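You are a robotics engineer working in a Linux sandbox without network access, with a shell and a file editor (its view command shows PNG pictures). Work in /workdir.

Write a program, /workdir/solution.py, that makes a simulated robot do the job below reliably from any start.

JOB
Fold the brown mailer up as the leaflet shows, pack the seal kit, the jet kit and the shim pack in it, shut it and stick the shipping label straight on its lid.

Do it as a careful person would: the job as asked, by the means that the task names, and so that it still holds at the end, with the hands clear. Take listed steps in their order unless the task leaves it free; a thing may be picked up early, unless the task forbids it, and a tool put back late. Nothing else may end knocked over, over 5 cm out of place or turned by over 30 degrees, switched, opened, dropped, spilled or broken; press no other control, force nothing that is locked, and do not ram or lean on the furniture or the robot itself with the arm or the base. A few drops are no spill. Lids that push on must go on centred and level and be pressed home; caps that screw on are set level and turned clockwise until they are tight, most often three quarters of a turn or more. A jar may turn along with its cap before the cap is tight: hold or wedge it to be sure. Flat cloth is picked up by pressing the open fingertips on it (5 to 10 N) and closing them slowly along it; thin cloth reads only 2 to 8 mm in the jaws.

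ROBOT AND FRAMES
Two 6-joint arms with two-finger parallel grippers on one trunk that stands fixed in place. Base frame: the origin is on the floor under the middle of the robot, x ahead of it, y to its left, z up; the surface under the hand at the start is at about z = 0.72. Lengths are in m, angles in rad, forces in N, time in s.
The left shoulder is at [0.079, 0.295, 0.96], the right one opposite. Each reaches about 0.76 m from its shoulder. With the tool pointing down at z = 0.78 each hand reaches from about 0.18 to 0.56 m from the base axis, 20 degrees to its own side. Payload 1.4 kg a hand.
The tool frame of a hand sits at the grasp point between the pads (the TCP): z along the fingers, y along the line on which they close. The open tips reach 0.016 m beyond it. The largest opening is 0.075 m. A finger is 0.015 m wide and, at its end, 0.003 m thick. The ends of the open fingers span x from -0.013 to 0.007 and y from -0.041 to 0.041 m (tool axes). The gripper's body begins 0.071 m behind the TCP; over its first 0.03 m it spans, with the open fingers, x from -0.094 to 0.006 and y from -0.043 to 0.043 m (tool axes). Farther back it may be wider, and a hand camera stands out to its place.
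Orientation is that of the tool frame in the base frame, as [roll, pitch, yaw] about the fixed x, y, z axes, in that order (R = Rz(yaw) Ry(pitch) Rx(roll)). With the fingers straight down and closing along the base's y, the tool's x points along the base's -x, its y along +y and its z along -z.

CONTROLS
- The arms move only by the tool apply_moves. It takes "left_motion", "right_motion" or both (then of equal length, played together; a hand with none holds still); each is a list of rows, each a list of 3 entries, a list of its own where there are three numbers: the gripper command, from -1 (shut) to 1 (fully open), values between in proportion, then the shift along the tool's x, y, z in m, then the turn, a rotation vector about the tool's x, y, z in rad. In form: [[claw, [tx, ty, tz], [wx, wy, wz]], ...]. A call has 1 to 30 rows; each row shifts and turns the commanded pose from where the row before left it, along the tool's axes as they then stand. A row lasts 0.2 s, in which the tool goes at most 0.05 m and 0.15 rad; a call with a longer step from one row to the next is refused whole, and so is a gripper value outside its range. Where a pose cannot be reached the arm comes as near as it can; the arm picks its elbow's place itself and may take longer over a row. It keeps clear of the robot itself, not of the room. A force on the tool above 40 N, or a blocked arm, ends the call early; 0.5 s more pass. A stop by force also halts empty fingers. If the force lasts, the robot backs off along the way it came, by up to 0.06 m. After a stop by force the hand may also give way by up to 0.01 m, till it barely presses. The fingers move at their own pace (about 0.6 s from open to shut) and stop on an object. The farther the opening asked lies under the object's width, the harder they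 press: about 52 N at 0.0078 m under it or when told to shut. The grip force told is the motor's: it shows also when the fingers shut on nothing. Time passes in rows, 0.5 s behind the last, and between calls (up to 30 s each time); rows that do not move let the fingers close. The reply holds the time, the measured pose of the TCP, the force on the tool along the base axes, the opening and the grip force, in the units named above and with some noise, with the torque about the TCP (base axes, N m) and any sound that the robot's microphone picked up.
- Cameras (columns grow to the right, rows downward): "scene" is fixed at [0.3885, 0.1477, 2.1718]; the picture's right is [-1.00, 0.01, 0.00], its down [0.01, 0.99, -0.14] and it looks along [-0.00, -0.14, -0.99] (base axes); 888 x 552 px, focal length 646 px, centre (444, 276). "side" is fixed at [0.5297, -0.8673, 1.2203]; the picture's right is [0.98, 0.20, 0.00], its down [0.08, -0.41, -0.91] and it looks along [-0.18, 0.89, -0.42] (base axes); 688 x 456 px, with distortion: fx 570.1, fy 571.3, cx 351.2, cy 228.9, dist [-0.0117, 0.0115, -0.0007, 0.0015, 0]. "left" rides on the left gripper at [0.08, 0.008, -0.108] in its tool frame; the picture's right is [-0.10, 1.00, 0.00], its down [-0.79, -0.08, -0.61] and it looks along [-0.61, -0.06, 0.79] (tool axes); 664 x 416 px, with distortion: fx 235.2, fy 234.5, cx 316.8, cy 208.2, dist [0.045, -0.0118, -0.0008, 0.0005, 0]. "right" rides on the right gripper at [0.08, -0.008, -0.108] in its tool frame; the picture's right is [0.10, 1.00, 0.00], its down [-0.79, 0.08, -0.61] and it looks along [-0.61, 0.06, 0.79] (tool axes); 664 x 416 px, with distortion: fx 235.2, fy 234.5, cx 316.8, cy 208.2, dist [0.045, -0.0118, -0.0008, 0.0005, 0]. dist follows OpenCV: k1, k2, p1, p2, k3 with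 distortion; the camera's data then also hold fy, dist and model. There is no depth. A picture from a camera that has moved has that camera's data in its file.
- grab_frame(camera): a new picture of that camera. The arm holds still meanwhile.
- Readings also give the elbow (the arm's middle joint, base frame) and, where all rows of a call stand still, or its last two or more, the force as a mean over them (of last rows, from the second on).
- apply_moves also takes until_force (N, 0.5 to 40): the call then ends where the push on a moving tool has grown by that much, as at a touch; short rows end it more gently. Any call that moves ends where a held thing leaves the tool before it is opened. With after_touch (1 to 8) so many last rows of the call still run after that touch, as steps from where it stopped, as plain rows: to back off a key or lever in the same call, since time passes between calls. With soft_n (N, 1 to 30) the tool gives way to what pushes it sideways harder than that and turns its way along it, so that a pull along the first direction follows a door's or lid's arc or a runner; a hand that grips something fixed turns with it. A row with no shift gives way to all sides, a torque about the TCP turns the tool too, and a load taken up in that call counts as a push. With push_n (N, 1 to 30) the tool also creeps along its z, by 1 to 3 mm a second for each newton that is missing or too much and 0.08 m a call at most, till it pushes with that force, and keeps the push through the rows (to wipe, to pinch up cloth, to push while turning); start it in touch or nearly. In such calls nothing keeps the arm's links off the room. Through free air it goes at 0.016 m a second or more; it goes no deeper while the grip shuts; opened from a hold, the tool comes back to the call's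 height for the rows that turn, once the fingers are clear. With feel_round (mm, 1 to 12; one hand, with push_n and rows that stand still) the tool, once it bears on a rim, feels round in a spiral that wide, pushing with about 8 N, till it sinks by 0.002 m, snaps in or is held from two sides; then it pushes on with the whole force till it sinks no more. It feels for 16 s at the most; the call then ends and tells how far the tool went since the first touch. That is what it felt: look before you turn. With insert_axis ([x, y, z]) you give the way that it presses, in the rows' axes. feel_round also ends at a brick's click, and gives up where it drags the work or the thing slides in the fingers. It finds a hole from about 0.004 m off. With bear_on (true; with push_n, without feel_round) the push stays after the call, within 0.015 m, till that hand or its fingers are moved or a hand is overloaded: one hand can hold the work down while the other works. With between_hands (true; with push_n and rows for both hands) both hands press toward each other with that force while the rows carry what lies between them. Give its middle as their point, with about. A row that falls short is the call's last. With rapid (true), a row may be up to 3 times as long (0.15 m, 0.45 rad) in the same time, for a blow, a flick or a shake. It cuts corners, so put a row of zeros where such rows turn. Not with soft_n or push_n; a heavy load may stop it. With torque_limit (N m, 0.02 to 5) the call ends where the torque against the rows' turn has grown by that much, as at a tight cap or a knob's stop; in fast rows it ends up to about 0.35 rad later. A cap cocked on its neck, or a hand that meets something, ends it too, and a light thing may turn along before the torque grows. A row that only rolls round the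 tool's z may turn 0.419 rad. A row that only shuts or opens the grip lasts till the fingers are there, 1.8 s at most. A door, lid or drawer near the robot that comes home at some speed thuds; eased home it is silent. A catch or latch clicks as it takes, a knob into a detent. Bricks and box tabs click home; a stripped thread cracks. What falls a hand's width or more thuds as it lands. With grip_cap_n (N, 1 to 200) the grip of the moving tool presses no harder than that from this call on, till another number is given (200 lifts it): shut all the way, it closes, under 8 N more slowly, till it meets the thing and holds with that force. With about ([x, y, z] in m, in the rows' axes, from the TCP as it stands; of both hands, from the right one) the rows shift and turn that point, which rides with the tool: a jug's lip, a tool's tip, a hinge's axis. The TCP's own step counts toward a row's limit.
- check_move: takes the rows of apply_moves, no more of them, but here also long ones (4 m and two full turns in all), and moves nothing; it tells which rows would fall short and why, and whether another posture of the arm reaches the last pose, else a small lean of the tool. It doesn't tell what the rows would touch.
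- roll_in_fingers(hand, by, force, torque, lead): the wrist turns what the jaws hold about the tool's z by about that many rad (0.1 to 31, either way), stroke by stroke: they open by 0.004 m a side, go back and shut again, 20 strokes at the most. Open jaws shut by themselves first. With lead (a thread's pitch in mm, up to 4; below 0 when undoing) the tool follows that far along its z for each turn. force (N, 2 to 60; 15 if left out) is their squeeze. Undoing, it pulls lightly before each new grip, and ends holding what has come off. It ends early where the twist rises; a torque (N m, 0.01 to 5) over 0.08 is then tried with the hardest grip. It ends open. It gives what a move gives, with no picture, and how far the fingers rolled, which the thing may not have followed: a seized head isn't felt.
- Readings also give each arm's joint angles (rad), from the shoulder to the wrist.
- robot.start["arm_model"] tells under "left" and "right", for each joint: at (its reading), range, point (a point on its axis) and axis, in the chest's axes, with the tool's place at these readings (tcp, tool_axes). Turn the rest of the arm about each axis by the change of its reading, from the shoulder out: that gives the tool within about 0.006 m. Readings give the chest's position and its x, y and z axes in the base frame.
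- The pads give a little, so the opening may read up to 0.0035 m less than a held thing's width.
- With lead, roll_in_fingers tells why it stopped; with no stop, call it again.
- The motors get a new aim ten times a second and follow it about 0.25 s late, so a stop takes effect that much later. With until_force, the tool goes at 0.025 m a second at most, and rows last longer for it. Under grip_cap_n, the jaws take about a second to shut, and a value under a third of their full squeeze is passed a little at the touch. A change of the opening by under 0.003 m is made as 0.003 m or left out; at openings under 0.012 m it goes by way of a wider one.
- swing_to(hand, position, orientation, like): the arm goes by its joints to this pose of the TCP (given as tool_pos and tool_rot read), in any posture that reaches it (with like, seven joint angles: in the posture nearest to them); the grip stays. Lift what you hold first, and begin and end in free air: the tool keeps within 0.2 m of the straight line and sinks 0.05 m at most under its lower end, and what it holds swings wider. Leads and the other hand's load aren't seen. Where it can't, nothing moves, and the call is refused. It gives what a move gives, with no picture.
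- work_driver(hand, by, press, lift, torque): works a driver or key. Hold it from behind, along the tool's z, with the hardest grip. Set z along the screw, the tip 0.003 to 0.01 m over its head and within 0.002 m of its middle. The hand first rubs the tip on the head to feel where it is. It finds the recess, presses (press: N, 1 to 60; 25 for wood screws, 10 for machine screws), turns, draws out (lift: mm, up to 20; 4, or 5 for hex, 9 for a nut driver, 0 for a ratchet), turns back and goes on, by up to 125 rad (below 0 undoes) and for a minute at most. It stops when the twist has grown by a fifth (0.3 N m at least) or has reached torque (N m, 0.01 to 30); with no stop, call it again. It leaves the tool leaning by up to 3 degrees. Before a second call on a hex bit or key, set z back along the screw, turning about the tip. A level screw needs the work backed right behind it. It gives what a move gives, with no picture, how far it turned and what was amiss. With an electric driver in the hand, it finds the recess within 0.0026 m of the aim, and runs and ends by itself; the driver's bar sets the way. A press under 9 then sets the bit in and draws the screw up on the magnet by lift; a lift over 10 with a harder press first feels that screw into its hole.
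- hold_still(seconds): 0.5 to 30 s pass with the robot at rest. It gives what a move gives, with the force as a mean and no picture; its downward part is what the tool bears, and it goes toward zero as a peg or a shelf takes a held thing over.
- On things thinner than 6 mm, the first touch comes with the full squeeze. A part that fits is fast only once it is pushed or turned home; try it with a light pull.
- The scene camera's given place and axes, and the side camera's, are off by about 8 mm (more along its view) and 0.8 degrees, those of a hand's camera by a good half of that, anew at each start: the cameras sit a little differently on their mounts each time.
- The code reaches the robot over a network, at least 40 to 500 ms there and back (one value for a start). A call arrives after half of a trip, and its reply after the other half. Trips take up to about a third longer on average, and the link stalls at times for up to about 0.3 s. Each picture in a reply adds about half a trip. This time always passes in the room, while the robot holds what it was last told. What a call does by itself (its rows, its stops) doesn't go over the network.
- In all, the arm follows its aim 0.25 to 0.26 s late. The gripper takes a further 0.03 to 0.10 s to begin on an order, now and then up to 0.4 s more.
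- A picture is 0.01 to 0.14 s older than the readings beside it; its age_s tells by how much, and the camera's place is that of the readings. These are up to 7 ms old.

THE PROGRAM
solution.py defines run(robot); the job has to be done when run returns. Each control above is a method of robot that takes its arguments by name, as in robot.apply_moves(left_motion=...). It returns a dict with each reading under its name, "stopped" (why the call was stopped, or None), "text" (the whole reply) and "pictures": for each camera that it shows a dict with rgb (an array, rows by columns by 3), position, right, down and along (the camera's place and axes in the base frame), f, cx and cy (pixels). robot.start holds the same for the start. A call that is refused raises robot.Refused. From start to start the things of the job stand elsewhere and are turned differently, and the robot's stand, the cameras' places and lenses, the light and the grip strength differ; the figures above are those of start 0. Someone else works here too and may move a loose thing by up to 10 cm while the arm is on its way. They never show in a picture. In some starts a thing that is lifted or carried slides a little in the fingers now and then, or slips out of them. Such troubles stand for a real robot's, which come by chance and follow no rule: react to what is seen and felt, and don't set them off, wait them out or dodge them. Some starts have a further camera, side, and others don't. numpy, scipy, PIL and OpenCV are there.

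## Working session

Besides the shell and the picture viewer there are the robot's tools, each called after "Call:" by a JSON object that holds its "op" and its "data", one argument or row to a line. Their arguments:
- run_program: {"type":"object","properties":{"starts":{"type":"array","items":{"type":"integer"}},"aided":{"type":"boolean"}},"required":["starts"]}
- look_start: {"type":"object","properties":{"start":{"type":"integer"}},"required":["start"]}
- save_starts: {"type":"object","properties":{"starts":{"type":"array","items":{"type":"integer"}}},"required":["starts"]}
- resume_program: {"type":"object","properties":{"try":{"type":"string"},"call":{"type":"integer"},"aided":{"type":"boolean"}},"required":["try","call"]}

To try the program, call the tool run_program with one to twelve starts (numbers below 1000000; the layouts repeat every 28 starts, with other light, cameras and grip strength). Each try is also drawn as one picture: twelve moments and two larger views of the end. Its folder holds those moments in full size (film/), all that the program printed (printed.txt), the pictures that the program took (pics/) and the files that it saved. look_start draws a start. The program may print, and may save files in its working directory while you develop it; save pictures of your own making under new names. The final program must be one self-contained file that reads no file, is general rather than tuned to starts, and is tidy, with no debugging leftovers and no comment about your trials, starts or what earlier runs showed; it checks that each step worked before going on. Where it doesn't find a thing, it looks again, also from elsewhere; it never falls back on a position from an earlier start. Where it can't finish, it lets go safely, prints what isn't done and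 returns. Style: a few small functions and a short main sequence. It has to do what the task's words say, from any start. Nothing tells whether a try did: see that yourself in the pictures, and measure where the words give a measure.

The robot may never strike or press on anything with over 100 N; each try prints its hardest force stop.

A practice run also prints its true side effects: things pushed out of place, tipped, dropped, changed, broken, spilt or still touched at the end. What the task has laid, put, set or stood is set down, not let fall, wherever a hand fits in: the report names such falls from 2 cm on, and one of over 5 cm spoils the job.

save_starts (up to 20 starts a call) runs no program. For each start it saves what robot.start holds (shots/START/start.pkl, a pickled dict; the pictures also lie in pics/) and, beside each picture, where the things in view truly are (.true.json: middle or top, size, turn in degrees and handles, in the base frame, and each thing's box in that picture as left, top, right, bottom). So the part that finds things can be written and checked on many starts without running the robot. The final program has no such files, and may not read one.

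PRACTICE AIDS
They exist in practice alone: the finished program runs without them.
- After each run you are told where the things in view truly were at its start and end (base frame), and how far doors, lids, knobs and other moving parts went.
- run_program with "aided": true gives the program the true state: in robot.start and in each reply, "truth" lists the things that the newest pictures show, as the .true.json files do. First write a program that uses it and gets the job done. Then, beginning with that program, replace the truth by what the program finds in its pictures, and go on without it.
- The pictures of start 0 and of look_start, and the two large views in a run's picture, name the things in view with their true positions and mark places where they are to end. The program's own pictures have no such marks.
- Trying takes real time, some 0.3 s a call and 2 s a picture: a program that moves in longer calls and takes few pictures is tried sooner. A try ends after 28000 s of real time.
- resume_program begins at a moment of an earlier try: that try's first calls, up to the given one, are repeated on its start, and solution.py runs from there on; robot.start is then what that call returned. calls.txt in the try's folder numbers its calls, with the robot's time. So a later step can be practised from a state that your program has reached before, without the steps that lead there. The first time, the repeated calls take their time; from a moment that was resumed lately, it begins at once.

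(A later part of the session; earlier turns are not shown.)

```bash
cd /workdir; cp -r src tmp/src_093; for s in 1 3 6 8 11 14 15 16 17 20; do echo "$s: $(dev/lg 093_start$s 17 17 | grep -E 'find_label|LOOK' | sed -E 's/ +find_label //; s/ +LOOK#[0-9]+ pic[0-9]+//; s/ LID.*//' | tr '\n' '|' | cut -c1-200) $(grep -E 'LOOK' runs/093_start$s/log.txt | grep 'TK 90' | tail -1 | awk '{print $3}')"; done; dev/lg 093_start12 0 1 | grep -v "survey:" | cut -c1-170 | tail -22
```

```text
1: right pic114 534,-318/31|scene pic115 419,-10/6| 409,2/-92.6 moved -4,-1/-2.8 err -18,1/0.4|scene pic119 411,-20/-3| 413,3/-89.8
3: right pic118 720,-126/-2|scene pic119 None| 414,3/-90.9
6: right pic127 491,-310/-13|scene pic128 422,-13/3| 406,4/-92.9 moved -6,-0/-3.6 err -12,2/0.1|scene pic132 408,-15/-3| 412,4/-89.3
8: right pic117 456,-404/26|scene pic118 423,-15/-5| 407,7/-93.9 moved -7,-1/-2.7 err -5,6/0.1|scene pic122 411,-13/-11| 415,8/-91.2
11: right pic115 576,-359/17|scene pic116 410,-12/6| 402,2/-96.1 moved -5,0/-3.3 err -3,4/-0.1|scene pic120 397,-22/-15| 407,1/-92.9
14: right pic125 520,-446/-20|scene pic126 422,-24/-4| 414,-3/-93.4 moved -2,1/-1.8 err -18,3/-0.4|scene pic130 416,-20/-5| 416,-3/-91.5
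15: right pic118 506,-310/-6|scene pic119 423,-19/-2| 411,1/-94.4 moved -6,0/-4.0 err 2,-3/-0.4|scene pic123 410,-15/-3| 417,1/-90.5
16: right pic132 412,-406/-26|scene pic133 420,-16/-5| 409,7/-96.1 moved -9,1/-5.2 err -19,5/-0.1|scene pic137 410,-12/-6| 418,6/-90.9
17: right pic125 344,-348/-30|scene pic126 419,-18/-7| 410,6/-93.1 moved -6,0/-3.6 err -23,6/-0.1|scene pic130 408,-11/-2| 417,6/-89.5
20: right pic121 500,-444/17|scene pic122 420,-23/-4| 405,1/-94.1 moved -5,-1/-2.3 err 1,-0/-0.1|scene pic126 407,-22/-9| 410,1/-91.8
19 24s slide_board:864 L -105,-323,249 e0,1,-1 F1,1,1 w50 M-2,-2,1/-0
21 27s slide_board:868 L -277,-102,111 e1,-3,1 F-0,-3,-1 w36 M-2,-2,1/-0
    find_board left pic13 579,204/-162
   raise the board is not where it was slide_board:871
   SURVEY pic14 board 563,197/-162 err 3,-4/-0 z0.014 T0
29 39s slide_board:864 L -106,-324,250 e-1,0,-0 F0,1,0 w50 M-2,-2,1/-0
31 42s slide_board:868 L -276,-101,113 e2,-2,3 F1,-5,-0 w36 M-2,-2,1/-0
    find_board left pic15 580,205/-162
   raise the board is not where it was slide_board:871
   SURVEY pic16 board 563,197/-162 err 3,-4/-0 z0.014 T0
39 54s slide_board:864 L -106,-323,252 e-2,1,2 F0,1,1 w50 M-2,-2,1/-0
41 58s slide_board:868 L -275,-103,113 e3,-4,3 F1,-2,0 w36 M-2,-2,1/-0
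    find_board left pic17 579,204/-162
   raise the board is not where it was slide_board:871
   SURVEY pic18 board 563,197/-162 err 3,-4/-0 z0.014 T0
49 70s slide_board:864 L -106,-323,252 e-1,1,2 F0,2,1 w50 M-2,-2,1/-0
51 73s slide_board:868 L -276,-103,112 e2,-3,2 F1,-3,-1 w36 M-2,-2,1/-0
    find_board left pic19 580,205/-162
   raise the board is not where it was slide_board:871
   SURVEY pic20 board 563,197/-162 err 3,-4/-0 z0.014 T0
==== FAILED 1 GiveUp('the board does not move')
TRUTH rfe=-0 F=0 row=0 rwt=0 riw=0 rbe=0 lfe=-0 B=-0 low=0 lwt=0 rw=0 liw=0 LID=-0 lbe=0 lw=0
```

```bash
cd /workdir; cat src/d_find.py
```

```text
# ---------------------------------------------------------------- the other things

def block(length, width, z0, z1, v=0.):
    """The top and the sides of a block whose length lies along its own x."""
    low, top = (rectangle(-length / 2, length / 2, v - width / 2, v + width / 2, z) for z in (z0, z1))
    return [top] + [np.array([low[i - 1], low[i], top[i], top[i - 1]]) for i in range(4)]


KITS = {'seal kit': (.09, .052), 'jet kit': (.085, .05), 'shim pack': (.075, .045)}     # length, width
KIT_HEIGHT, PLANK, RAIL = .016, .012, .059
BOARD = block(.24, .13, 0, PLANK) + block(.24, .012, 0, .028, RAIL)
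FEEDER = rectangle(-.022, .097, -.06, .06)  # seen from the label, whose x points into the feeder
FEEDER_TOP = .075


def colour(view, thing):
    """How much each pixel looks like that thing, from 0 to 1."""
    light = view.rgb.min(-1) / GREEN[1]
    return np.clip({'jet kit': (view.tint - .45) * 5, 'seal kit': (-.37 - view.tint) * 8,
                    'shim pack': np.minimum(view.warmth - view.tint - .45, view.tint + .2) * 5,
                    'label': np.minimum((light - 1.15) * 4, (.32 - np.abs(view.warmth)) * 10)}[thing], 0, 1)


def locate(view, image, polygons, near, span, yaws, height, border=2):
    """A coarse and then a fine search. Gives the pose and its mean cover."""
    pose, _ = search(view, image, polygons, near, span, yaws, .004, height, border)
    return search(view, image, polygons, pose, .008, pose[2] + np.arange(-6, 6.1), .001, height, 2 * border)


def find_kit(view, kit, near, span, floor=PLANK):
    shape = block(*KITS[kit], floor, floor + KIT_HEIGHT)
    pose, cover = locate(view, colour(view, kit), shape, near, span, np.arange(-90, 90, 6), floor + KIT_HEIGHT)
    return pose if cover > .3 else None


def find_board(view, state, near, span):
    mailer = cv2.dilate(view.mask([place(outline, pose_of(state)) for outline in outlines(state)]), np.ones((7, 7)))
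    wood = np.maximum(view.card, 0) * (1 - mailer)
    wood = cv2.morphologyEx(np.maximum(wood, colour(view, 'seal kit')), cv2.MORPH_CLOSE, np.ones((9, 9))) + np.minimum(view.card, 0)
    pose, cover = locate(view, wood, BOARD, near, span, near[2] + np.arange(-40, 41, 4), PLANK)
    return pose if cover > .5 else None


def board_under_kits(view, state):
    """The kits lie in a row on the board; seen from the jet kit towards the seal kit, the rail is on the left."""
    kits = [find_kit(view, kit, (.5, .3, 0), .3) for kit in KITS]
    if any(kit is None for kit in kits):
        return None
    row = kits[0] - kits[1]
    return find_board(view, state, np.array([*np.median(kits, 0)[:2], np.degrees(np.arctan2(row[1], row[0]))]), .08)


def find_label(view, near, span, swing, height=FEEDER_TOP, least=.6, length=.09):
    """The label within span and swing of that pose. Its print counts as paper; card and table count against it."""
    white = cv2.morphologyEx(colour(view, 'label'), cv2.MORPH_CLOSE, np.ones((5, 5)))
    shape = [rectangle(-.045, length - .045, -.03, .03, height)]
    pose, cover = locate(view, white - (1 - white) * np.abs(view.card), shape, near, span, near[2] + np.arange(-swing, swing, 6), height, 4)
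    return pose if cover > least else None


def table_outline(view):
    """The convex outline of the green top."""
    grid = np.stack(np.broadcast_arrays(np.arange(.05, .8, .005), np.arange(-.9, .9, .005)[:, None], TABLE), -1)
    green = (sample(view.tint, view.project(grid)) < -.14).astype(np.uint8)
    _, parts, stats, _ = cv2.connectedComponentsWithStats(cv2.morphologyEx(green, cv2.MORPH_OPEN, np.ones((5, 5))))
    return cv2.convexHull(grid[(parts > 0) & (stats[parts, cv2.CC_STAT_AREA] > 600)][:, :2].astype(np.float32))


def rim_of(outline, pose):
    return place(np.linspace(outline, np.roll(outline, 1, 0), 7).reshape(-1, 3), pose).T[:2]


def feeder_side(label):
    """The y up to which the feeder is in the way of the folding."""
    x, y = rim_of(FEEDER, label)
    return (y - np.maximum(x - .5, 0)).max()


def parking(board, line, table):
    """The nearest pose at which the board is on the table, clear of the folding, and has its kits within reach."""
    def fault(pose):
        x, y = rim_of(BOARD[0], pose)
        kits = place([(u, -.01, 0) for u in (-.08, 0, .08)], pose)[:, :2] - shoulder(-1)
        radius = np.linalg.norm(kits, axis=1)
        reach = .475 + .1 * np.abs(kits @ [-sin(pose[2]), cos(pose[2])]) / radius
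        inset = min(cv2.pointPolygonTest(table, corner[:2], True) for corner in place(BOARD[0], pose))
        return np.maximum([np.minimum(line + .31 - y, .5 - x).max(), (line + .2 - y).max(), (radius - reach).max(),
                           .2 + .1 * abs(sin(pose[2])) - kits[:, 0].min(), -.02 - inset,
                           (x.max() - .61) * (pose != board).any()], 0).sum()
    moves = np.mgrid[-.22:.07:.02, -.04:.25:.02, -60:61:15].reshape(3, -1).T.round(3)
    return board + min(moves, key=lambda move: 20 * fault(board + move) + np.linalg.norm(move * [1, 1, .002]))
```

```bash
cd /workdir; wc -l src/*.py
```

```text
  175 src/a_geo.py
  135 src/b_arm.py
  177 src/c_see.py
   93 src/d_find.py
  194 src/e_bot.py
  183 src/f_prepare.py
  365 src/g_fold.py
  312 src/h_finish.py
 1634 total
```

```bash
cd /workdir; cat src/h_finish.py
```

```text
# ---------------------------------------------------------------- packing, shutting, labelling

SLOTS = {'seal kit': .054, 'jet kit': -.055, 'shim pack': 0}
GATE = (-.25, -.02, .12)                    # the way to and from the box leads round its left wing


def kit_grip(bot, kit):
    """How the left hand is to stand at this kit, in the kit's frame."""
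    pose = bot.things[kit]
    ray = pose[:2] - shoulder(-1)
    bearing = np.degrees(np.arctan2(ray[1], ray[0])) - pose[2]
    direction = bearing - 10 + wrap(10 - bearing, 180)
    for tilt in 0, 8, 16, 24:
        for way in direction, direction + 180:
            R = heading(way, 32, tilt * np.sign(wrap(bearing - way)))
            if bot.can(-1, [at((0, 0, .12), R), at(rz(bearing) @ (.012, 0, .015), R)], pose):
                return R
    raise GiveUp(f'the {kit} is out of reach')


def fetch_kit(bot, kit):
    """Pick the kit up; gives the hand's waypoint at it."""
    gap = KITS[kit][1] + .022
    bot.move(-1, bot.rise(-1, .12) + [at(GATE, across(1, 0, 32), gap)])
    R = kit_grip(bot, kit)
    bot.move(-1, [at((0, 0, .115), R, gap), at((0, 0, .115), R, gap, rows=2)], bot.things[kit])
    on_board = cv2.pointPolygonTest(place(BOARD[0], bot.things['board'])[:, :2].astype(np.float32), bot.things[kit][:2], False) > 0
    seen = find_kit(bot.view(-1), kit, bot.things[kit], .03, PLANK * on_board)
    if seen is None or np.linalg.norm(seen[:2] - bot.things[kit][:2]) > .025:
        raise Upset(f'the {kit} is not where it was')
    bot.things[kit] = np.array([*seen[:2], bot.things[kit][2] + wrap(seen[2] - bot.things[kit][2], 180)])
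    down = at((0, 0, PLANK * on_board + .004), R, gap, pace=.01)
    bot.move(-1, [down.shifted(.03 * Z, pace=.02), down.shifted(.03 * Z, rows=2), down, replace(down, rows=3),
                  replace(down, gap=0, rows=6)], bot.things[kit], cap=15)
    if abs(bot.width(-1) - KITS[kit][1]) > .008:
        raise Upset(f'missed the {kit}')
    return down


def stow_kit(bot, kit, down):
    u, gap = SLOTS[kit], KITS[kit][1] + .007
    R, z = across(1, -12 * np.sign(u), 32), .012 if u else .016
    bot.move(-1, [down.shifted(.03 * Z, gap=0, pace=.015), down.shifted(.1 * Z, gap=0, pace=.035)], bot.things[kit])
    bot.move(-1, [at(GATE, R, 0), at((u, -.003, .105), R, 0), at((u, -.003, .105), R, 0, rows=2)])
    bot.move(-1, [at((u, -.003, .035), R, 0, pace=.02), at((u, -.003, z), R, 0, pace=.008), at((u, -.003, z), R, 0, rows=2),
                  at((u, -.003, z), R, gap, rows=4)])
    bot.move(-1, [at((u, -.003, .04), R, gap, pace=.015), at((u, -.003, .11), R, gap), at((-.17, -.003, .12), R, gap)], cap=200)


def packed(bot, kit):
    """Whether the kit, as last seen, lies in the box."""
    u, v, _ = rz(-bot.state['yaw']) @ (bot.things[kit] - bot.pose)
    return abs(u) < .085 and abs(v) < .045


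def pack(bot):
    survey(bot, *KITS)
    for kit in KITS:
        def act():
            try:
                stow_kit(bot, kit, fetch_kit(bot, kit))
            except Upset:
                if abs(bot.width(-1) - KITS[kit][1]) < .008 and not bot.arms[-1].gap:
                    bot.move(-1, [bot.here(-1, (0, 0, .02 - bot.here(-1).tip[2]), pace=.01)])
                bot.back_off()
            survey(bot, *KITS)

        bot.until(lambda: packed(bot, kit), act, [], f'the {kit} does not go in', 4)


def tuck_grip(bot, s, angle=0, gap=0, r=.044, u=.012, **options):
    return pinch('tuck', {**bot.state, 'back wall': 90, 'tuck': angle}, s * u, .2515 + r,
                 -V * cos(40) - s * U * sin(40), V * sin(40) - s * U * cos(40), gap, **options)


def take_tuck(bot, s):
    """Hold the upright lid by its tuck flap, and press the box down by it."""
    opened = tuck_grip(bot, s, 0, .045)
    bot.move(s, bot.rise(s, .16) + [at((s * .16, 0, .26), opened.R, .045), tuck_grip(bot, s, 0, .045, .085, .045), replace(opened, rows=4),
                                    replace(opened, rows=2), tuck_grip(bot, s, rows=4), tuck_grip(bot, s, force=-8 * Z)], cap=200)
    if not .001 < bot.width(s) < .007:
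        raise Upset('missed the tuck flap')


def leave_tuck(bot, s):
    bot.move(s, [tuck_grip(bot, s, rows=2), tuck_grip(bot, s, 0, .045, rows=3), tuck_grip(bot, s, 0, .045, .085, .055),
                 at((s * .2, 0, .24), along(s, 50), .05)])


def fold_wing(bot, s):
    """Sweep the wing forward with one finger, then squeeze it against the lid so that it stays folded."""
    name = HAND[s] + ' wing'

    def finger(u, v, gap=.052, z=.142, **options):
        return at((s * u, v, z), along(s, 57), gap, -V, **options)

    def arc(a):
        return finger(.0915 + .046 * cos(a) + .003 * sin(a), .0615 - .046 * sin(a) + .005 * cos(a),
                      force=-3 * (V * cos(a) + s * U * sin(a)), pace=.012)

    def squeeze(gap, u=.06, **options):
        return finger(u, np.interp(gap, [.03, .045, OPEN], [.064, .069, .074]) - gap, gap, **options)

    def act():
        take_tuck(bot, -s)
        bot.move(s, [finger(.18, 0, z=.19), finger(.18, .078, z=.175), finger(.14, .078)])
        bot.move(s, [arc(a) for a in (0, 20, 40, 60, 75, 90)])
        bot.move(s, [squeeze(.045, .064, force=2 * (V - s * U), pace=.01), squeeze(.045, .064, force=2 * (V - s * U))])
        bot.move(s, [squeeze(gap) for gap in np.linspace(.04, .02, 5)] + [squeeze(.02, rows=4)])
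        if bot.width(s) > .04:
            raise Upset('the wing is wedged between the fingers')
        bot.move(s, [squeeze(.02, rows=40)])     # the crease takes its set slowly
        bot.move(s, [squeeze(gap) for gap in (.037, .047, .06, OPEN, OPEN)] + [squeeze(OPEN, .08, z=.195, pace=.015), squeeze(OPEN, .17, z=.195)])
        bot.state[name] = 87
        leave_tuck(bot, -s)

    bot.until(lambda: bot.state[name] > 77, act, [angles(name, 0, 110), angles('lid', -20, 20)], f'the {name} does not fold')


def on_tuck(lid, tuck, r, force=0, lean=45, gap=0, height=0, finger=-V, **options):
    """A right finger pushes on the tuck flap, r from its crease."""
    tip = on_panel('tuck', {'back wall': 90, 'lid': lid, 'tuck': tuck}, .008, .2515 + r, -HALF - height)
    return at(tip, along(1, 20, lean), gap, finger, force=-force * (V * cos(lid + tuck) + Z * sin(lid + tuck)), **options)


def lid_root(lid, force=0, height=0, **options):
    """The left fingertips push on the lid's outside, near its crease."""
    tip = on_panel('lid', {'back wall': 90, 'lid': lid}, -.012, .1556, -HALF)
    return at(tip + height * Z, along(-1, 45, -8), 0, force=-force * (Z + .5 * cos(lid) * V), **options)


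def bend_tuck(bot):
    """Turn the tuck flap over and let go, so that it stays half folded."""
    upper = partial(on_tuck, finger=V)

    def act():
        take_tuck(bot, 1)
        bot.state['tuck'] = 53
        bot.move(1, [tuck_grip(bot, 1, a, force=-4 * Z) for a in np.linspace(0, 75, 6)])
        bot.move(1, [upper(2, 82, .044, 3.1, 72, .016, rows=2), upper(5, 96, .044, 4.8, 58, .03)])
        bot.move(1, [upper(0, 70, .044, 1.7, 55, .03, pace=.012), upper(0, 50, .05, 0, 45, .03), upper(0, 50, .1, 0, 45, .03)])

    bot.until(lambda: bot.state['tuck'] > 40, act, [angles('tuck', 0, 70), angles('lid', -10, 20)], 'the tuck flap does not fold')


def touch_tuck(bot, r, gap=0):
    """Set a fingertip on the half folded tuck flap."""
    lid, tuck = bot.state['lid'], min(bot.state['tuck'], 55)
    over = on_tuck(lid, tuck, r, 0, 28, gap, .04)
    bot.move(1, bot.rise(1, over.tip[2] + .02) + [over.shifted(.02 * Z), over, replace(over, rows=2),
                                                  on_tuck(lid, tuck, r, 0, 28, gap, .002, pace=.01)])


def crease_lid(bot):
    """Push the lid half down by the root of its tuck flap and let it come back: from then on it moves easily."""
    def act():
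        touch_tuck(bot, .02)
        bot.move(1, [on_tuck(a, 70, .02, 3.8, 30 + a / 3, pace=.008) for a in [*np.linspace(bot.state['lid'] + 4, 43, 4), 43]])
        bot.move(1, [on_tuck(30, 60, .02, 1.3, 38, pace=.012), on_tuck(20, 55, .02, 0, 35), on_tuck(20, 55, .02, 0, 35, height=.04)])
        bot.state.update({'lid': 20, 'tuck': 53})

    bot.until(lambda: bot.state['lid'] > 13, act, [angles('lid', 0, 50), angles('tuck', 40, 70)], 'the lid does not fold')


def shut_lid(bot):
    """The left hand holds the box down. One right finger bends the tuck flap under, and the other pushes the lid down after it."""
    def fork(lid, tuck, gap, on_flap, on_top):
        way = on_tuck(lid, tuck, .036, on_flap, min(lid + tuck, 136) / 4 + 8, gap, rows=3)
        return replace(way, force=way.force - on_top * (V * cos(lid) + Z * sin(lid)))

    def top(lid, lean, gap, force=0, **options):
        return at(on_panel('lid', {'back wall': 90, 'lid': lid}, .008, .2235, -HALF), along(1, 20, lean), gap, V, force=-force * Z, **options)

    def act():
        rest = bot.state['lid']
        touch_tuck(bot, .036, .048)
        bot.move(1, [on_tuck(a, 64, .036, .09 * (a - rest), 20 + a / 3, .048, pace=.008) for a in np.linspace(rest, 44, 4)[1:]])
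        bot.state['lid'] = 44
        bot.move(-1, [lid_root(44, rows=3).shifted((-.12, .02, .09)), lid_root(44, 0, .04), lid_root(44, 0, .04, rows=2),
                      lid_root(44, 0, .008, pace=.015), lid_root(44, 5, pace=.006)])
        for stage in [(42, 76, .048, 3, 0), (42, 90, .048, 4.5, 0), (44, 103, .042, 5, 0), (49, 110, .036, 5, 1.5),
                      (56, 111, .036, 4.5, 2.5), (63, 110, .036, 4.5, 2.5), (70, 108, .036, 4, 2.5)]:
            bot.go({1: [fork(*stage)], -1: [lid_root(max(stage[0], 47), 7, rows=3)]})
        for lid, lean, gap, force in (71, 28, .042, 3), (75, 15, .055, 4), (90, 15, .055, 6):
            bot.go({1: [top(lid, lean, gap, force, rows=3)], -1: [lid_root(lid, 5, rows=3)]})
        bot.state.update({'lid': 90, 'tuck': 90, 'left wing': 90, 'right wing': 90})
        bot.go({1: [top(90, 15, .055, 12, rows=3), top(90, 15, .055, 12, rows=25)], -1: [lid_root(90, rows=2), lid_root(90, 0, .08)]})
        bot.move(1, [top(90, 15, .055, rows=3), top(90, 15, .055).shifted(.05 * Z, pace=.01)])

    choices = [[{'lid': lid, 'tuck': 55} for lid in range(0, 91, 5)] + [{'lid': lid, 'tuck': 95} for lid in range(70, 91, 5)]]
    bot.until(lambda: bot.state['lid'] > 84 and bot.state['tuck'] > 75, act, choices, 'the lid does not stay shut', 4)


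LABEL_SPOT = np.array([.02, 0, 90])         # the label's pose on the lid, as the leaflet shows it


def label_grip(x, z, gap, pitch, yaw, **options):
    return at((x, 0, z), rz(yaw) @ level(pitch), gap, **options)


def peel_label(bot):
    """Pinch the label where it stands out from the feeder, and lift it off. Gives the fingers' pitch and yaw against it."""
    for tries_left in 1, 0:
        ray = bot.things['label'][:2] - shoulder(1)
        stand = (*bot.things['label'][:2], np.degrees(np.arctan2(ray[1], ray[0])))
        over = at((-.03, 0, FEEDER_TOP + .09), heading(0, np.interp(np.linalg.norm(ray), [.45, .6], [20, 40])), .03)
        bot.move(1, bot.rise(1, .17, stand) + [over, replace(over, rows=2)], stand)
        seen = find_label(bot.view(1), bot.things['label'], .03, 18)
        if seen is not None:
            break
        if not tries_left:
            raise GiveUp('the label is not to be seen')
        survey(bot, 'label')

    def ways(pitch, yaw):
        return [label_grip(x, FEEDER_TOP + z, gap, pitch, yaw, **options) for x, z, gap, options in [
            (-.065, .09, .03, {}), (-.065, .015, .03, {}), (-.033, 0, .03, {'pace': .012}), (-.033, 0, .03, {'rows': 3}),
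            (-.033, 0, 0, {'rows': 4}), (-.04, .015, 0, {'pace': .005}), (-.05, .09, 0, {})]]

    grips = sorted(((pitch, yaw) for pitch in (25, 32, 40, 46) for yaw in range(0, -41, -10)), key=lambda g: g[0] - g[1])
    grip = next((grip for grip in grips if bot.can(1, ways(*grip), seen)), None)
    if grip is None:
        raise GiveUp('the label is out of reach')
    bot.move(1, ways(*grip), seen, cap=200)
    return grip


def on_lid(bot):
    return np.array([*place((*LABEL_SPOT[:2], 0), bot.pose)[:2], bot.state['yaw'] + LABEL_SPOT[2]])


def aim_label(bot, hold):
    """Hold the label over the lid and see how it sits in the fingers. Gives the pose to lead the hand by."""
    target = on_lid(bot)
    bot.move(1, [hold(-.033, .08), hold(-.033, .05), hold(-.033, .05, rows=3)], target)
    seen = find_label(bot.view(), target, .03, 18, LID_TOP + .04, length=.066)     # its free end droops
    if seen is None:
        raise Upset('the label is not in the hand')
    aside, twist = (rz(-seen[2]) @ (target - seen))[1:]
    return np.array([*place(aside * V, target)[:2], target[2] + twist * (abs(twist) > 7)])


def dab(v, z=0, force=0, u=0, **options):
    return at((LABEL_SPOT[0] + u, v, LID_TOP + z), along(-1, 50, -22, 25), 0, force=-force * Z, **options)


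def wipe(v, z=0, force=0, drag=0, **options):
    return at((LABEL_SPOT[0], v, LID_TOP + z), along(1, 25, 0, 45), 0, force=-force * Z - drag * V, **options)


def stick_label(bot):
    """The right hand lays the label on; the left presses it down and holds it while the right slides out and wipes."""
    def hold(x, z, gap=0, steeper=0, **options):
        return label_grip(x, LID_TOP + z, gap, max(pitch + 8, 36) + steeper, yaw, **options)

    pitch, yaw = peel_label(bot)
    pose = aim_label(bot, hold)
    bot.move(1, [hold(-.03, .025, pace=.008), hold(-.033, .004, pace=.006), hold(-.033, .004, rows=3)], pose)
    bot.move(-1, [dab(.035, .06), dab(.035, .015), dab(.035, pace=.008), dab(.035, 0, 8, rows=3), dab(.035, .01, rows=2),
                  dab(.018, .01), dab(.018, rows=2), dab(.018, 0, 8, rows=3), dab(.018, .01, rows=2),
                  dab(0, .01), dab(0, rows=2), dab(0, 0, 14, rows=3)])
    bot.move(1, [hold(-.033, .006, .01, rows=3), hold(-.055, .006, .01, 4, pace=.005), hold(-.055, .006, .01, 4, rows=3)], pose)
    bot.move(1, [hold(-.07, .006, .01, 12, pace=.01), hold(-.07, .025, .01, 12), hold(-.07, .035, .01, 12).shifted(-.07 * V)], pose)
    bot.move(1, [wipe(-.04, .06).shifted(.07 * U)])
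    bot.move(-1, [dab(0, rows=3), dab(0, .02, pace=.01), dab(0, .05, u=-.08), dab(0, .012, u=-.08), dab(0, u=-.08, pace=.008),
                  dab(0, 0, 15, u=-.08)])
    bot.move(1, [wipe(.02, .05), wipe(.035, .015), wipe(.035, pace=.008), wipe(.035, 0, 6), wipe(-.041, 0, 6, 5, pace=.008),
                 wipe(-.041, 0, 6, 5, rows=2), wipe(-.041, rows=2), wipe(-.041, .06)])
    bot.move(-1, [dab(0, u=-.08, rows=3), dab(0, .08, u=-.15)])
    bot.look(angles('lid', 60, 95))
    seen = find_label(bot.view(), on_lid(bot), .05, 30, LID_TOP)
    if seen is None or not near(seen, on_lid(bot), .015, 8):
        raise GiveUp('the label does not lie straight on the lid')


# ---------------------------------------------------------------- the job

def both_sides(step):
    return lambda bot: [step(bot, s) for s in HAND]


STEPS = [
    ('find the things', size_up),
    ('slide the board out of the way', park_board),
    ('lay the blank square', lambda bot: bring_mailer(bot, np.clip(table_front(bot) + .15, .31, .335))),
    ('crease the inner walls', both_sides(bend_inner_wall)),
    ('fold the back ears', both_sides(fold_back_ear)),
    ('crease the back wall', crease_back_wall),
    ('fold the front wall', fold_front_wall),
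    ('fold the front ears', both_sides(fold_front_ear)),
    ('square the blank again', lambda bot: bring_mailer(bot, .395, rolling_y(bot))),
    ('roll the left side', fold_left_side),
    ('roll the right side', fold_right_side),
    ('stand the box ready', bring_box),
    ('pack the kits', pack),
    ('fold the wings', both_sides(fold_wing)),
    ('crease the tuck flap', bend_tuck),
    ('crease the lid', crease_lid),
    ('shut the lid', shut_lid),
    ('stick the label on', stick_label),
    ('put the board back', put_board_back)]


def run(robot):
    bot = Bot(robot)
    for i, (_, step) in enumerate(STEPS):
        try:
            step(bot)
        except (GiveUp, Upset, robot.Refused) as reason:
            bot.back_off()
            print(f'Stopped: {reason}. Not done:', '; '.join(name for name, _ in STEPS[i:]))
            return
```

```bash
cd /workdir; cat src/a_geo.py src/b_arm.py
```

```text
"""Fold a mailer from its flat blank, pack three kits in it, shut it and label it.

Places on the mailer are given in its own frame: u to the right, v to the back (the lid's side),
z up from the table. A side s is +1 (right) or -1 (left). Angles are in degrees.
"""
import re
from contextlib import suppress
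from dataclasses import dataclass, replace
from functools import partial

import cv2
import numpy as np
from scipy.spatial.transform import Rotation

TABLE = .72
TIP = .016                                  # the fingertips lie this far beyond the TCP
OPEN = .075
STIFFNESS = np.array([80, 80, 80, 10, 10, 10.])   # of the joints, N m / rad
SAG = np.radians([0, .068, .09, .26, .65, 0])     # of the links, which the motors do not read, rad / N m
WEIGHTS = np.array([14.4, 9.6, 4.6, 3.9, 6.9])    # of the links from the upper arm out, N
JOINTS = [0, 1, 3, 4, 5, 6]                 # the readings that belong to real joints
HAND = {1: 'right', -1: 'left'}
U, V, Z = np.eye(3)
DOWN = np.diag([-1., 1, -1])
WORLD = (0, 0, 0)
FREE = 35                                   # how far a hand in free air may be turned from what is asked
SQUARE = -90                                # the mailer's yaw when its front faces the robot


class GiveUp(Exception):
    """A step cannot be done."""


class Upset(Exception):
    """A move was cut short or a grip missed: back off, look and try again."""


# ---------------------------------------------------------------- geometry

def sin(a):
    return np.sin(np.radians(a))


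def cos(a):
    return np.cos(np.radians(a))


def wrap(a, period=360):
    return (a + period / 2) % period - period / 2


def turn(vector):
    return cv2.Rodrigues(np.array(vector, float))[0]


def turn_vector(R):
    return Rotation.from_matrix(R).as_rotvec()


def rx(a):
    return turn(U * np.radians(a))


def ry(a):
    return turn(V * np.radians(a))


def rz(a):
    return turn(Z * np.radians(a))


def frame(pose):
    """Origin and axes of a pose (x, y, yaw) on the table."""
    return np.array([pose[0], pose[1], TABLE]), rz(pose[2])


def place(points, pose):
    origin, axes = frame(pose)
    return origin + np.asarray(points) @ axes.T


def rectangle(u0, u1, v0, v1, z=0.):
    return np.array([(u0, v0, z), (u1, v0, z), (u1, v1, z), (u0, v1, z)])


def shoulder(s):
    return np.array([.06, -s * .3])


def across(s, out=0, front=0):
    """The jaws close along u and the hand's back points along v. It leans out to its own side and to the front."""
    return ry(s * out) @ rx(front) @ rz(90) @ DOWN


def along(s, out=0, front=0, yaw=0):
    """The jaws close along v and the hand's back points to the middle, less yaw."""
    return rx(front) @ ry(s * out) @ rz(90 + s * (90 - yaw)) @ DOWN


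def heading(direction, lean, tilt=0):
    """The hand's back and its fingers' lean point in that direction; tilt leans it to the right of that."""
    return rz(direction - 90) @ across(1, tilt, lean)


def level(pitch):
    """The fingers point along x, this far below the level, one above the other."""
    return ry(pitch - 90) @ rz(90) @ DOWN


# ---------------------------------------------------------------- the blank

def make_panels():
    """name: (parent, direction across the crease, place of the crease, outline on the flat blank)"""
    def whole(half):
        return half + [(-u, v) for u, v in half[::-1]]
    panels = {
        'base': (None, U, 0, whole([(.1035, -.0615), (.1035, .0615)])),
        'front wall': ('base', -V, .0615, whole([(.1, -.1325), (.1, -.0615)])),
        'back wall': ('base', V, .0615, whole([(.1, .0615), (.1, .1326)])),
        'lid': ('back wall', V, .1326, whole([(.0915, .1326), (.0915, .2515)])),
        'tuck': ('lid', V, .2515,
                 whole([(.0873, .2515), (.0873, .298), (.085, .307), (.079, .3135), (.069, .316)]))}
    ear = [(.1, .0645), (.158, .0645), (.158, .116), (.134, .13), (.1, .13)]
    inner = [(.2505, .0195), (.2535, .022), (.2535, .043), (.2505, .0455), (.2505, .056), (.181, .0595)]
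    wing = [(.0915, .1345), (.11, .1405), (.125, .15), (.141, .167), (.154, .187), (.154, .223), (.0915, .2435)]
    for s, side in HAND.items():
        for name, parent, crease, outline in [
                ('front ear', 'front wall', .1, [(u, -v) for u, v in ear[::-1]]),
                ('back ear', 'back wall', .1, ear),
                ('outer wall', 'base', .1035, rectangle(.1035, .1743, -.0625, .0625)[:, :2]),
                ('wall top', side + ' outer wall', .1743, rectangle(.1743, .181, -.0595, .0595)[:, :2]),
                ('inner wall', side + ' wall top', .181, [(u, -v) for u, v in inner[::-1]] + inner),
                ('wing', 'lid', .0915, wing)]:
            panels[f'{side} {name}'] = (parent, s * U, crease, [(s * u, v) for u, v in outline][::s])
    return {name: (*p[:3], np.array([(u, v, 0) for u, v in p[3]])) for name, p in panels.items()}


PANELS = make_panels()
HALF = .00135                               # half the card's thickness
LID_TOP = .0725


def panel_frames(folds):
    """Turn and shift of each panel, in the mailer's frame, with the creases at these angles."""
    rocked = rx(-folds.get('base', 0))      # the blank may have rocked back onto its lid
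    frames = {'base': (rocked, Z * HALF + (V - rocked @ V) * .0615)}
    for name, (parent, out, crease, _) in list(PANELS.items())[1:]:
        R, t = frames[parent]
        T = turn(np.radians(folds.get(name, 0)) * np.array([out[1], -out[0], 0]))
        frames[name] = R @ T, t + R @ (out - T @ out) * crease
    return frames


def on_panel(name, folds, u, v, z=0):
    R, t = panel_frames(folds)[name]
    return t + R @ [u, v, z]


def outlines(folds):
    return [t + PANELS[name][3] @ R.T for name, (R, t) in panel_frames(folds).items()]


def make_rim():
    """Points along the panels' edges: panel number, place, direction."""
    rim = []
    for i, (*_, outline) in enumerate(PANELS.values()):
        for a, b in zip(outline, np.roll(outline, -1, 0)):
            length = np.linalg.norm(b - a)
            rim += [(i, a + (b - a) * d / length, (b - a) / length) for d in np.arange(.004, length - .003, .006)]
    return [np.array(column) for column in zip(*rim)]


RIM_PANEL, RIM_POINT, RIM_WAY = make_rim()


# ---------------------------------------------------------------- arms

@dataclass
class Way:
    """A waypoint of the fingertips, and the force with which the tool is to push there."""
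    tip: np.ndarray
    R: np.ndarray
    gap: float
    force: np.ndarray
    contact: np.ndarray     # where that force acts: from the fingertips, in the tool's axes
    rows: int               # the least number of rows on the way there
    pace: float             # the longest step of a row
    give: float             # how far the tool may be turned from R where the arm cannot do better

    def seen_from(self, pose):
        origin, axes = frame(pose)
        return replace(self, tip=origin + axes @ self.tip, R=axes @ self.R, force=axes @ self.force)

    def shifted(self, shift, **changes):
        return replace(self, tip=self.tip + shift, **changes)


def at(tip, R, gap=OPEN, finger=None, force=(0, 0, 0), rows=1, pace=.035, grip=None, palm=0, give=8):
    """A waypoint. With finger (a direction), tip places the finger on that side; grip overrides the gap told."""
    y = 0 if finger is None else np.sign(R[:, 1] @ finger) * gap / 2
    return Way(np.array(tip, float) - R[:, 1] * y, R, gap if grip is None else grip, np.array(force, float),
               np.array([0, y, -palm]), rows, pace, give)


class Arm:
    """Kinematics of one arm, and what it was last told."""

    def __init__(self, start, name):
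        model, chest = start['arm_model'][name], np.array(start['chest position'])
        self.name = name
        self.zero = np.array(model['at'])[JOINTS]
        self.range = np.array(model['range'])[JOINTS] + [.03, -.03]
        self.points = np.array(model['point'])[JOINTS] + chest
        self.axes = np.array(model['axis'])[JOINTS]
        self.axes /= np.linalg.norm(self.axes, axis=1)[:, None]
        self.tcp = np.array(model['tcp']) + chest
        self.tool = Rotation.from_matrix(np.array(model['tool_axes']).T).as_matrix()
        self.offset = np.zeros(6)           # true joint angles less their readings, without the sag
        self.shift = np.zeros(3)            # true place of the shoulder less the model's
        self.gap = OPEN
        self.reset(start)

    def reset(self, reply):
        """Take the readings for the command."""
        self.q = self.told = self.read(reply)
        self.force, self.contact = np.zeros(3), np.zeros(3)

    def read(self, reply):
        return np.array(reply[self.name + '_joint angles'])[JOINTS]

    def chain(self, q):
        """The TCP, the tool's axes, and a point and the axis of each joint."""
        R, t, points, axes = np.eye(3), np.zeros(3), [], []
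        for point, axis, angle in zip(self.points, self.axes, q - self.zero):
            points.append(R @ point + t)
            axes.append(R @ axis)
            T = turn(axis * angle)
            t, R = t + R @ (point - T @ point), R @ T
        return R @ self.tcp + t, R @ self.tool, np.array(points), np.array(axes)

    def sag(self, q):
        p, R, points, axes = self.chain(q)
        middles = np.vstack([(points[1:4] + points[2:5]) / 2, points[5], p + R @ [-.03, 0, -.09]])
        levers = np.einsum('jki,ji->jk', middles - points[:, None], np.cross(-Z, axes))
        return SAG * (np.triu(levers, -1) @ WEIGHTS)

    def tip(self, q):
        """Where the point between the fingertips truly is at these readings, and the tool's axes."""
        p, R = self.chain(q + self.offset + self.sag(q))[:2]
        return p + self.shift + R[:, 2] * TIP, R

    def solve(self, tip, R, q, give):
        """The readings near q that put the fingertips there, turned no more than give from R; None if there are none."""
        def step(J):
            return np.linalg.solve(J.T @ J + 3e-5 * np.eye(6), J.T @ np.r_[miss, .04 * twist])

        for i in range(40):
            if i % 4 == 0:
                bend = self.offset + self.sag(q)
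            p, R0, points, axes = self.chain(q + bend)
            p = p + R0[:, 2] * TIP
            miss, twist = tip - self.shift - p, turn_vector(R @ R0.T)
            J = np.vstack([np.cross(axes, p - points).T, .04 * axes.T])
            change = step(J)
            change = step(J * (np.where(change > 0, self.range[:, 1] - q, q - self.range[:, 0]) > 1e-6))
            if np.abs(change).max() < 3e-4:
                break
            q = np.clip(q + change * min(1, .3 / np.abs(change).max()), *self.range.T)
        return q if np.linalg.norm(miss) < give / 2500 and np.linalg.norm(twist) < np.radians(give) else None

    def loaded(self, q, force, contact):
        """The command that makes the soft joints, standing at q, push with this force at that point of the tool."""
        p, R, points, axes = self.chain(q + self.offset)
        return q + np.cross(axes, p + R @ (contact + TIP * Z) - points) @ force / STIFFNESS

    def plan(self, ways):
        """Rows of (posture, command, gap, force, contact, number of the waypoint) that lead through these waypoints."""
        q, told, force, contact, plan = self.q, self.told, self.force, self.contact, []
        tip, R = self.tip(q)
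        for number, way in enumerate(ways):
            twist = turn_vector(R.T @ way.R)
            n = int(np.ceil(max(way.rows, np.linalg.norm(way.tip - tip) / way.pace, np.linalg.norm(twist) / .13,
                                np.linalg.norm((way.force - force) * [1, 1, .4]) / 4)))
            for share in np.arange(1, n + 1) / n:
                q = self.solve(tip + (way.tip - tip) * share, R @ turn(twist * share), q, way.give if share == 1 else FREE)
                if q is None:
                    raise Upset(f'the {self.name} hand cannot reach')
                load = force + (way.force - force) * share, contact + (way.contact - contact) * share
                command = self.loaded(q, *load)
                shift, spin = self.step(told, command)
                m = int(max(np.linalg.norm(shift) / .046, np.linalg.norm(spin) / .14)) + 1
                plan += [(q, told + (command - told) * j / m, way.gap, *load, number) for j in range(1, m + 1)]
                told = command
            tip, R, force, contact = way.tip, way.R, way.force, way.contact
        return plan

    def step(self, q0, q1):
        (p0, R0), (p1, R1) = self.chain(q0)[:2], self.chain(q1)[:2]
        return R0.T @ (p1 - p0), turn_vector(R0.T @ R1)

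    def rows(self, plan):
        """The plan as rows for apply_moves; from here on the arm counts as told so."""
        rows = []
        for row in plan:
            shift, spin = self.step(self.told, row[1])
            self.q, self.told, self.gap, self.force, self.contact, _ = row
            rows.append([float(2 * self.gap / OPEN - 1), shift.tolist(), spin.tolist()])
        return rows
```

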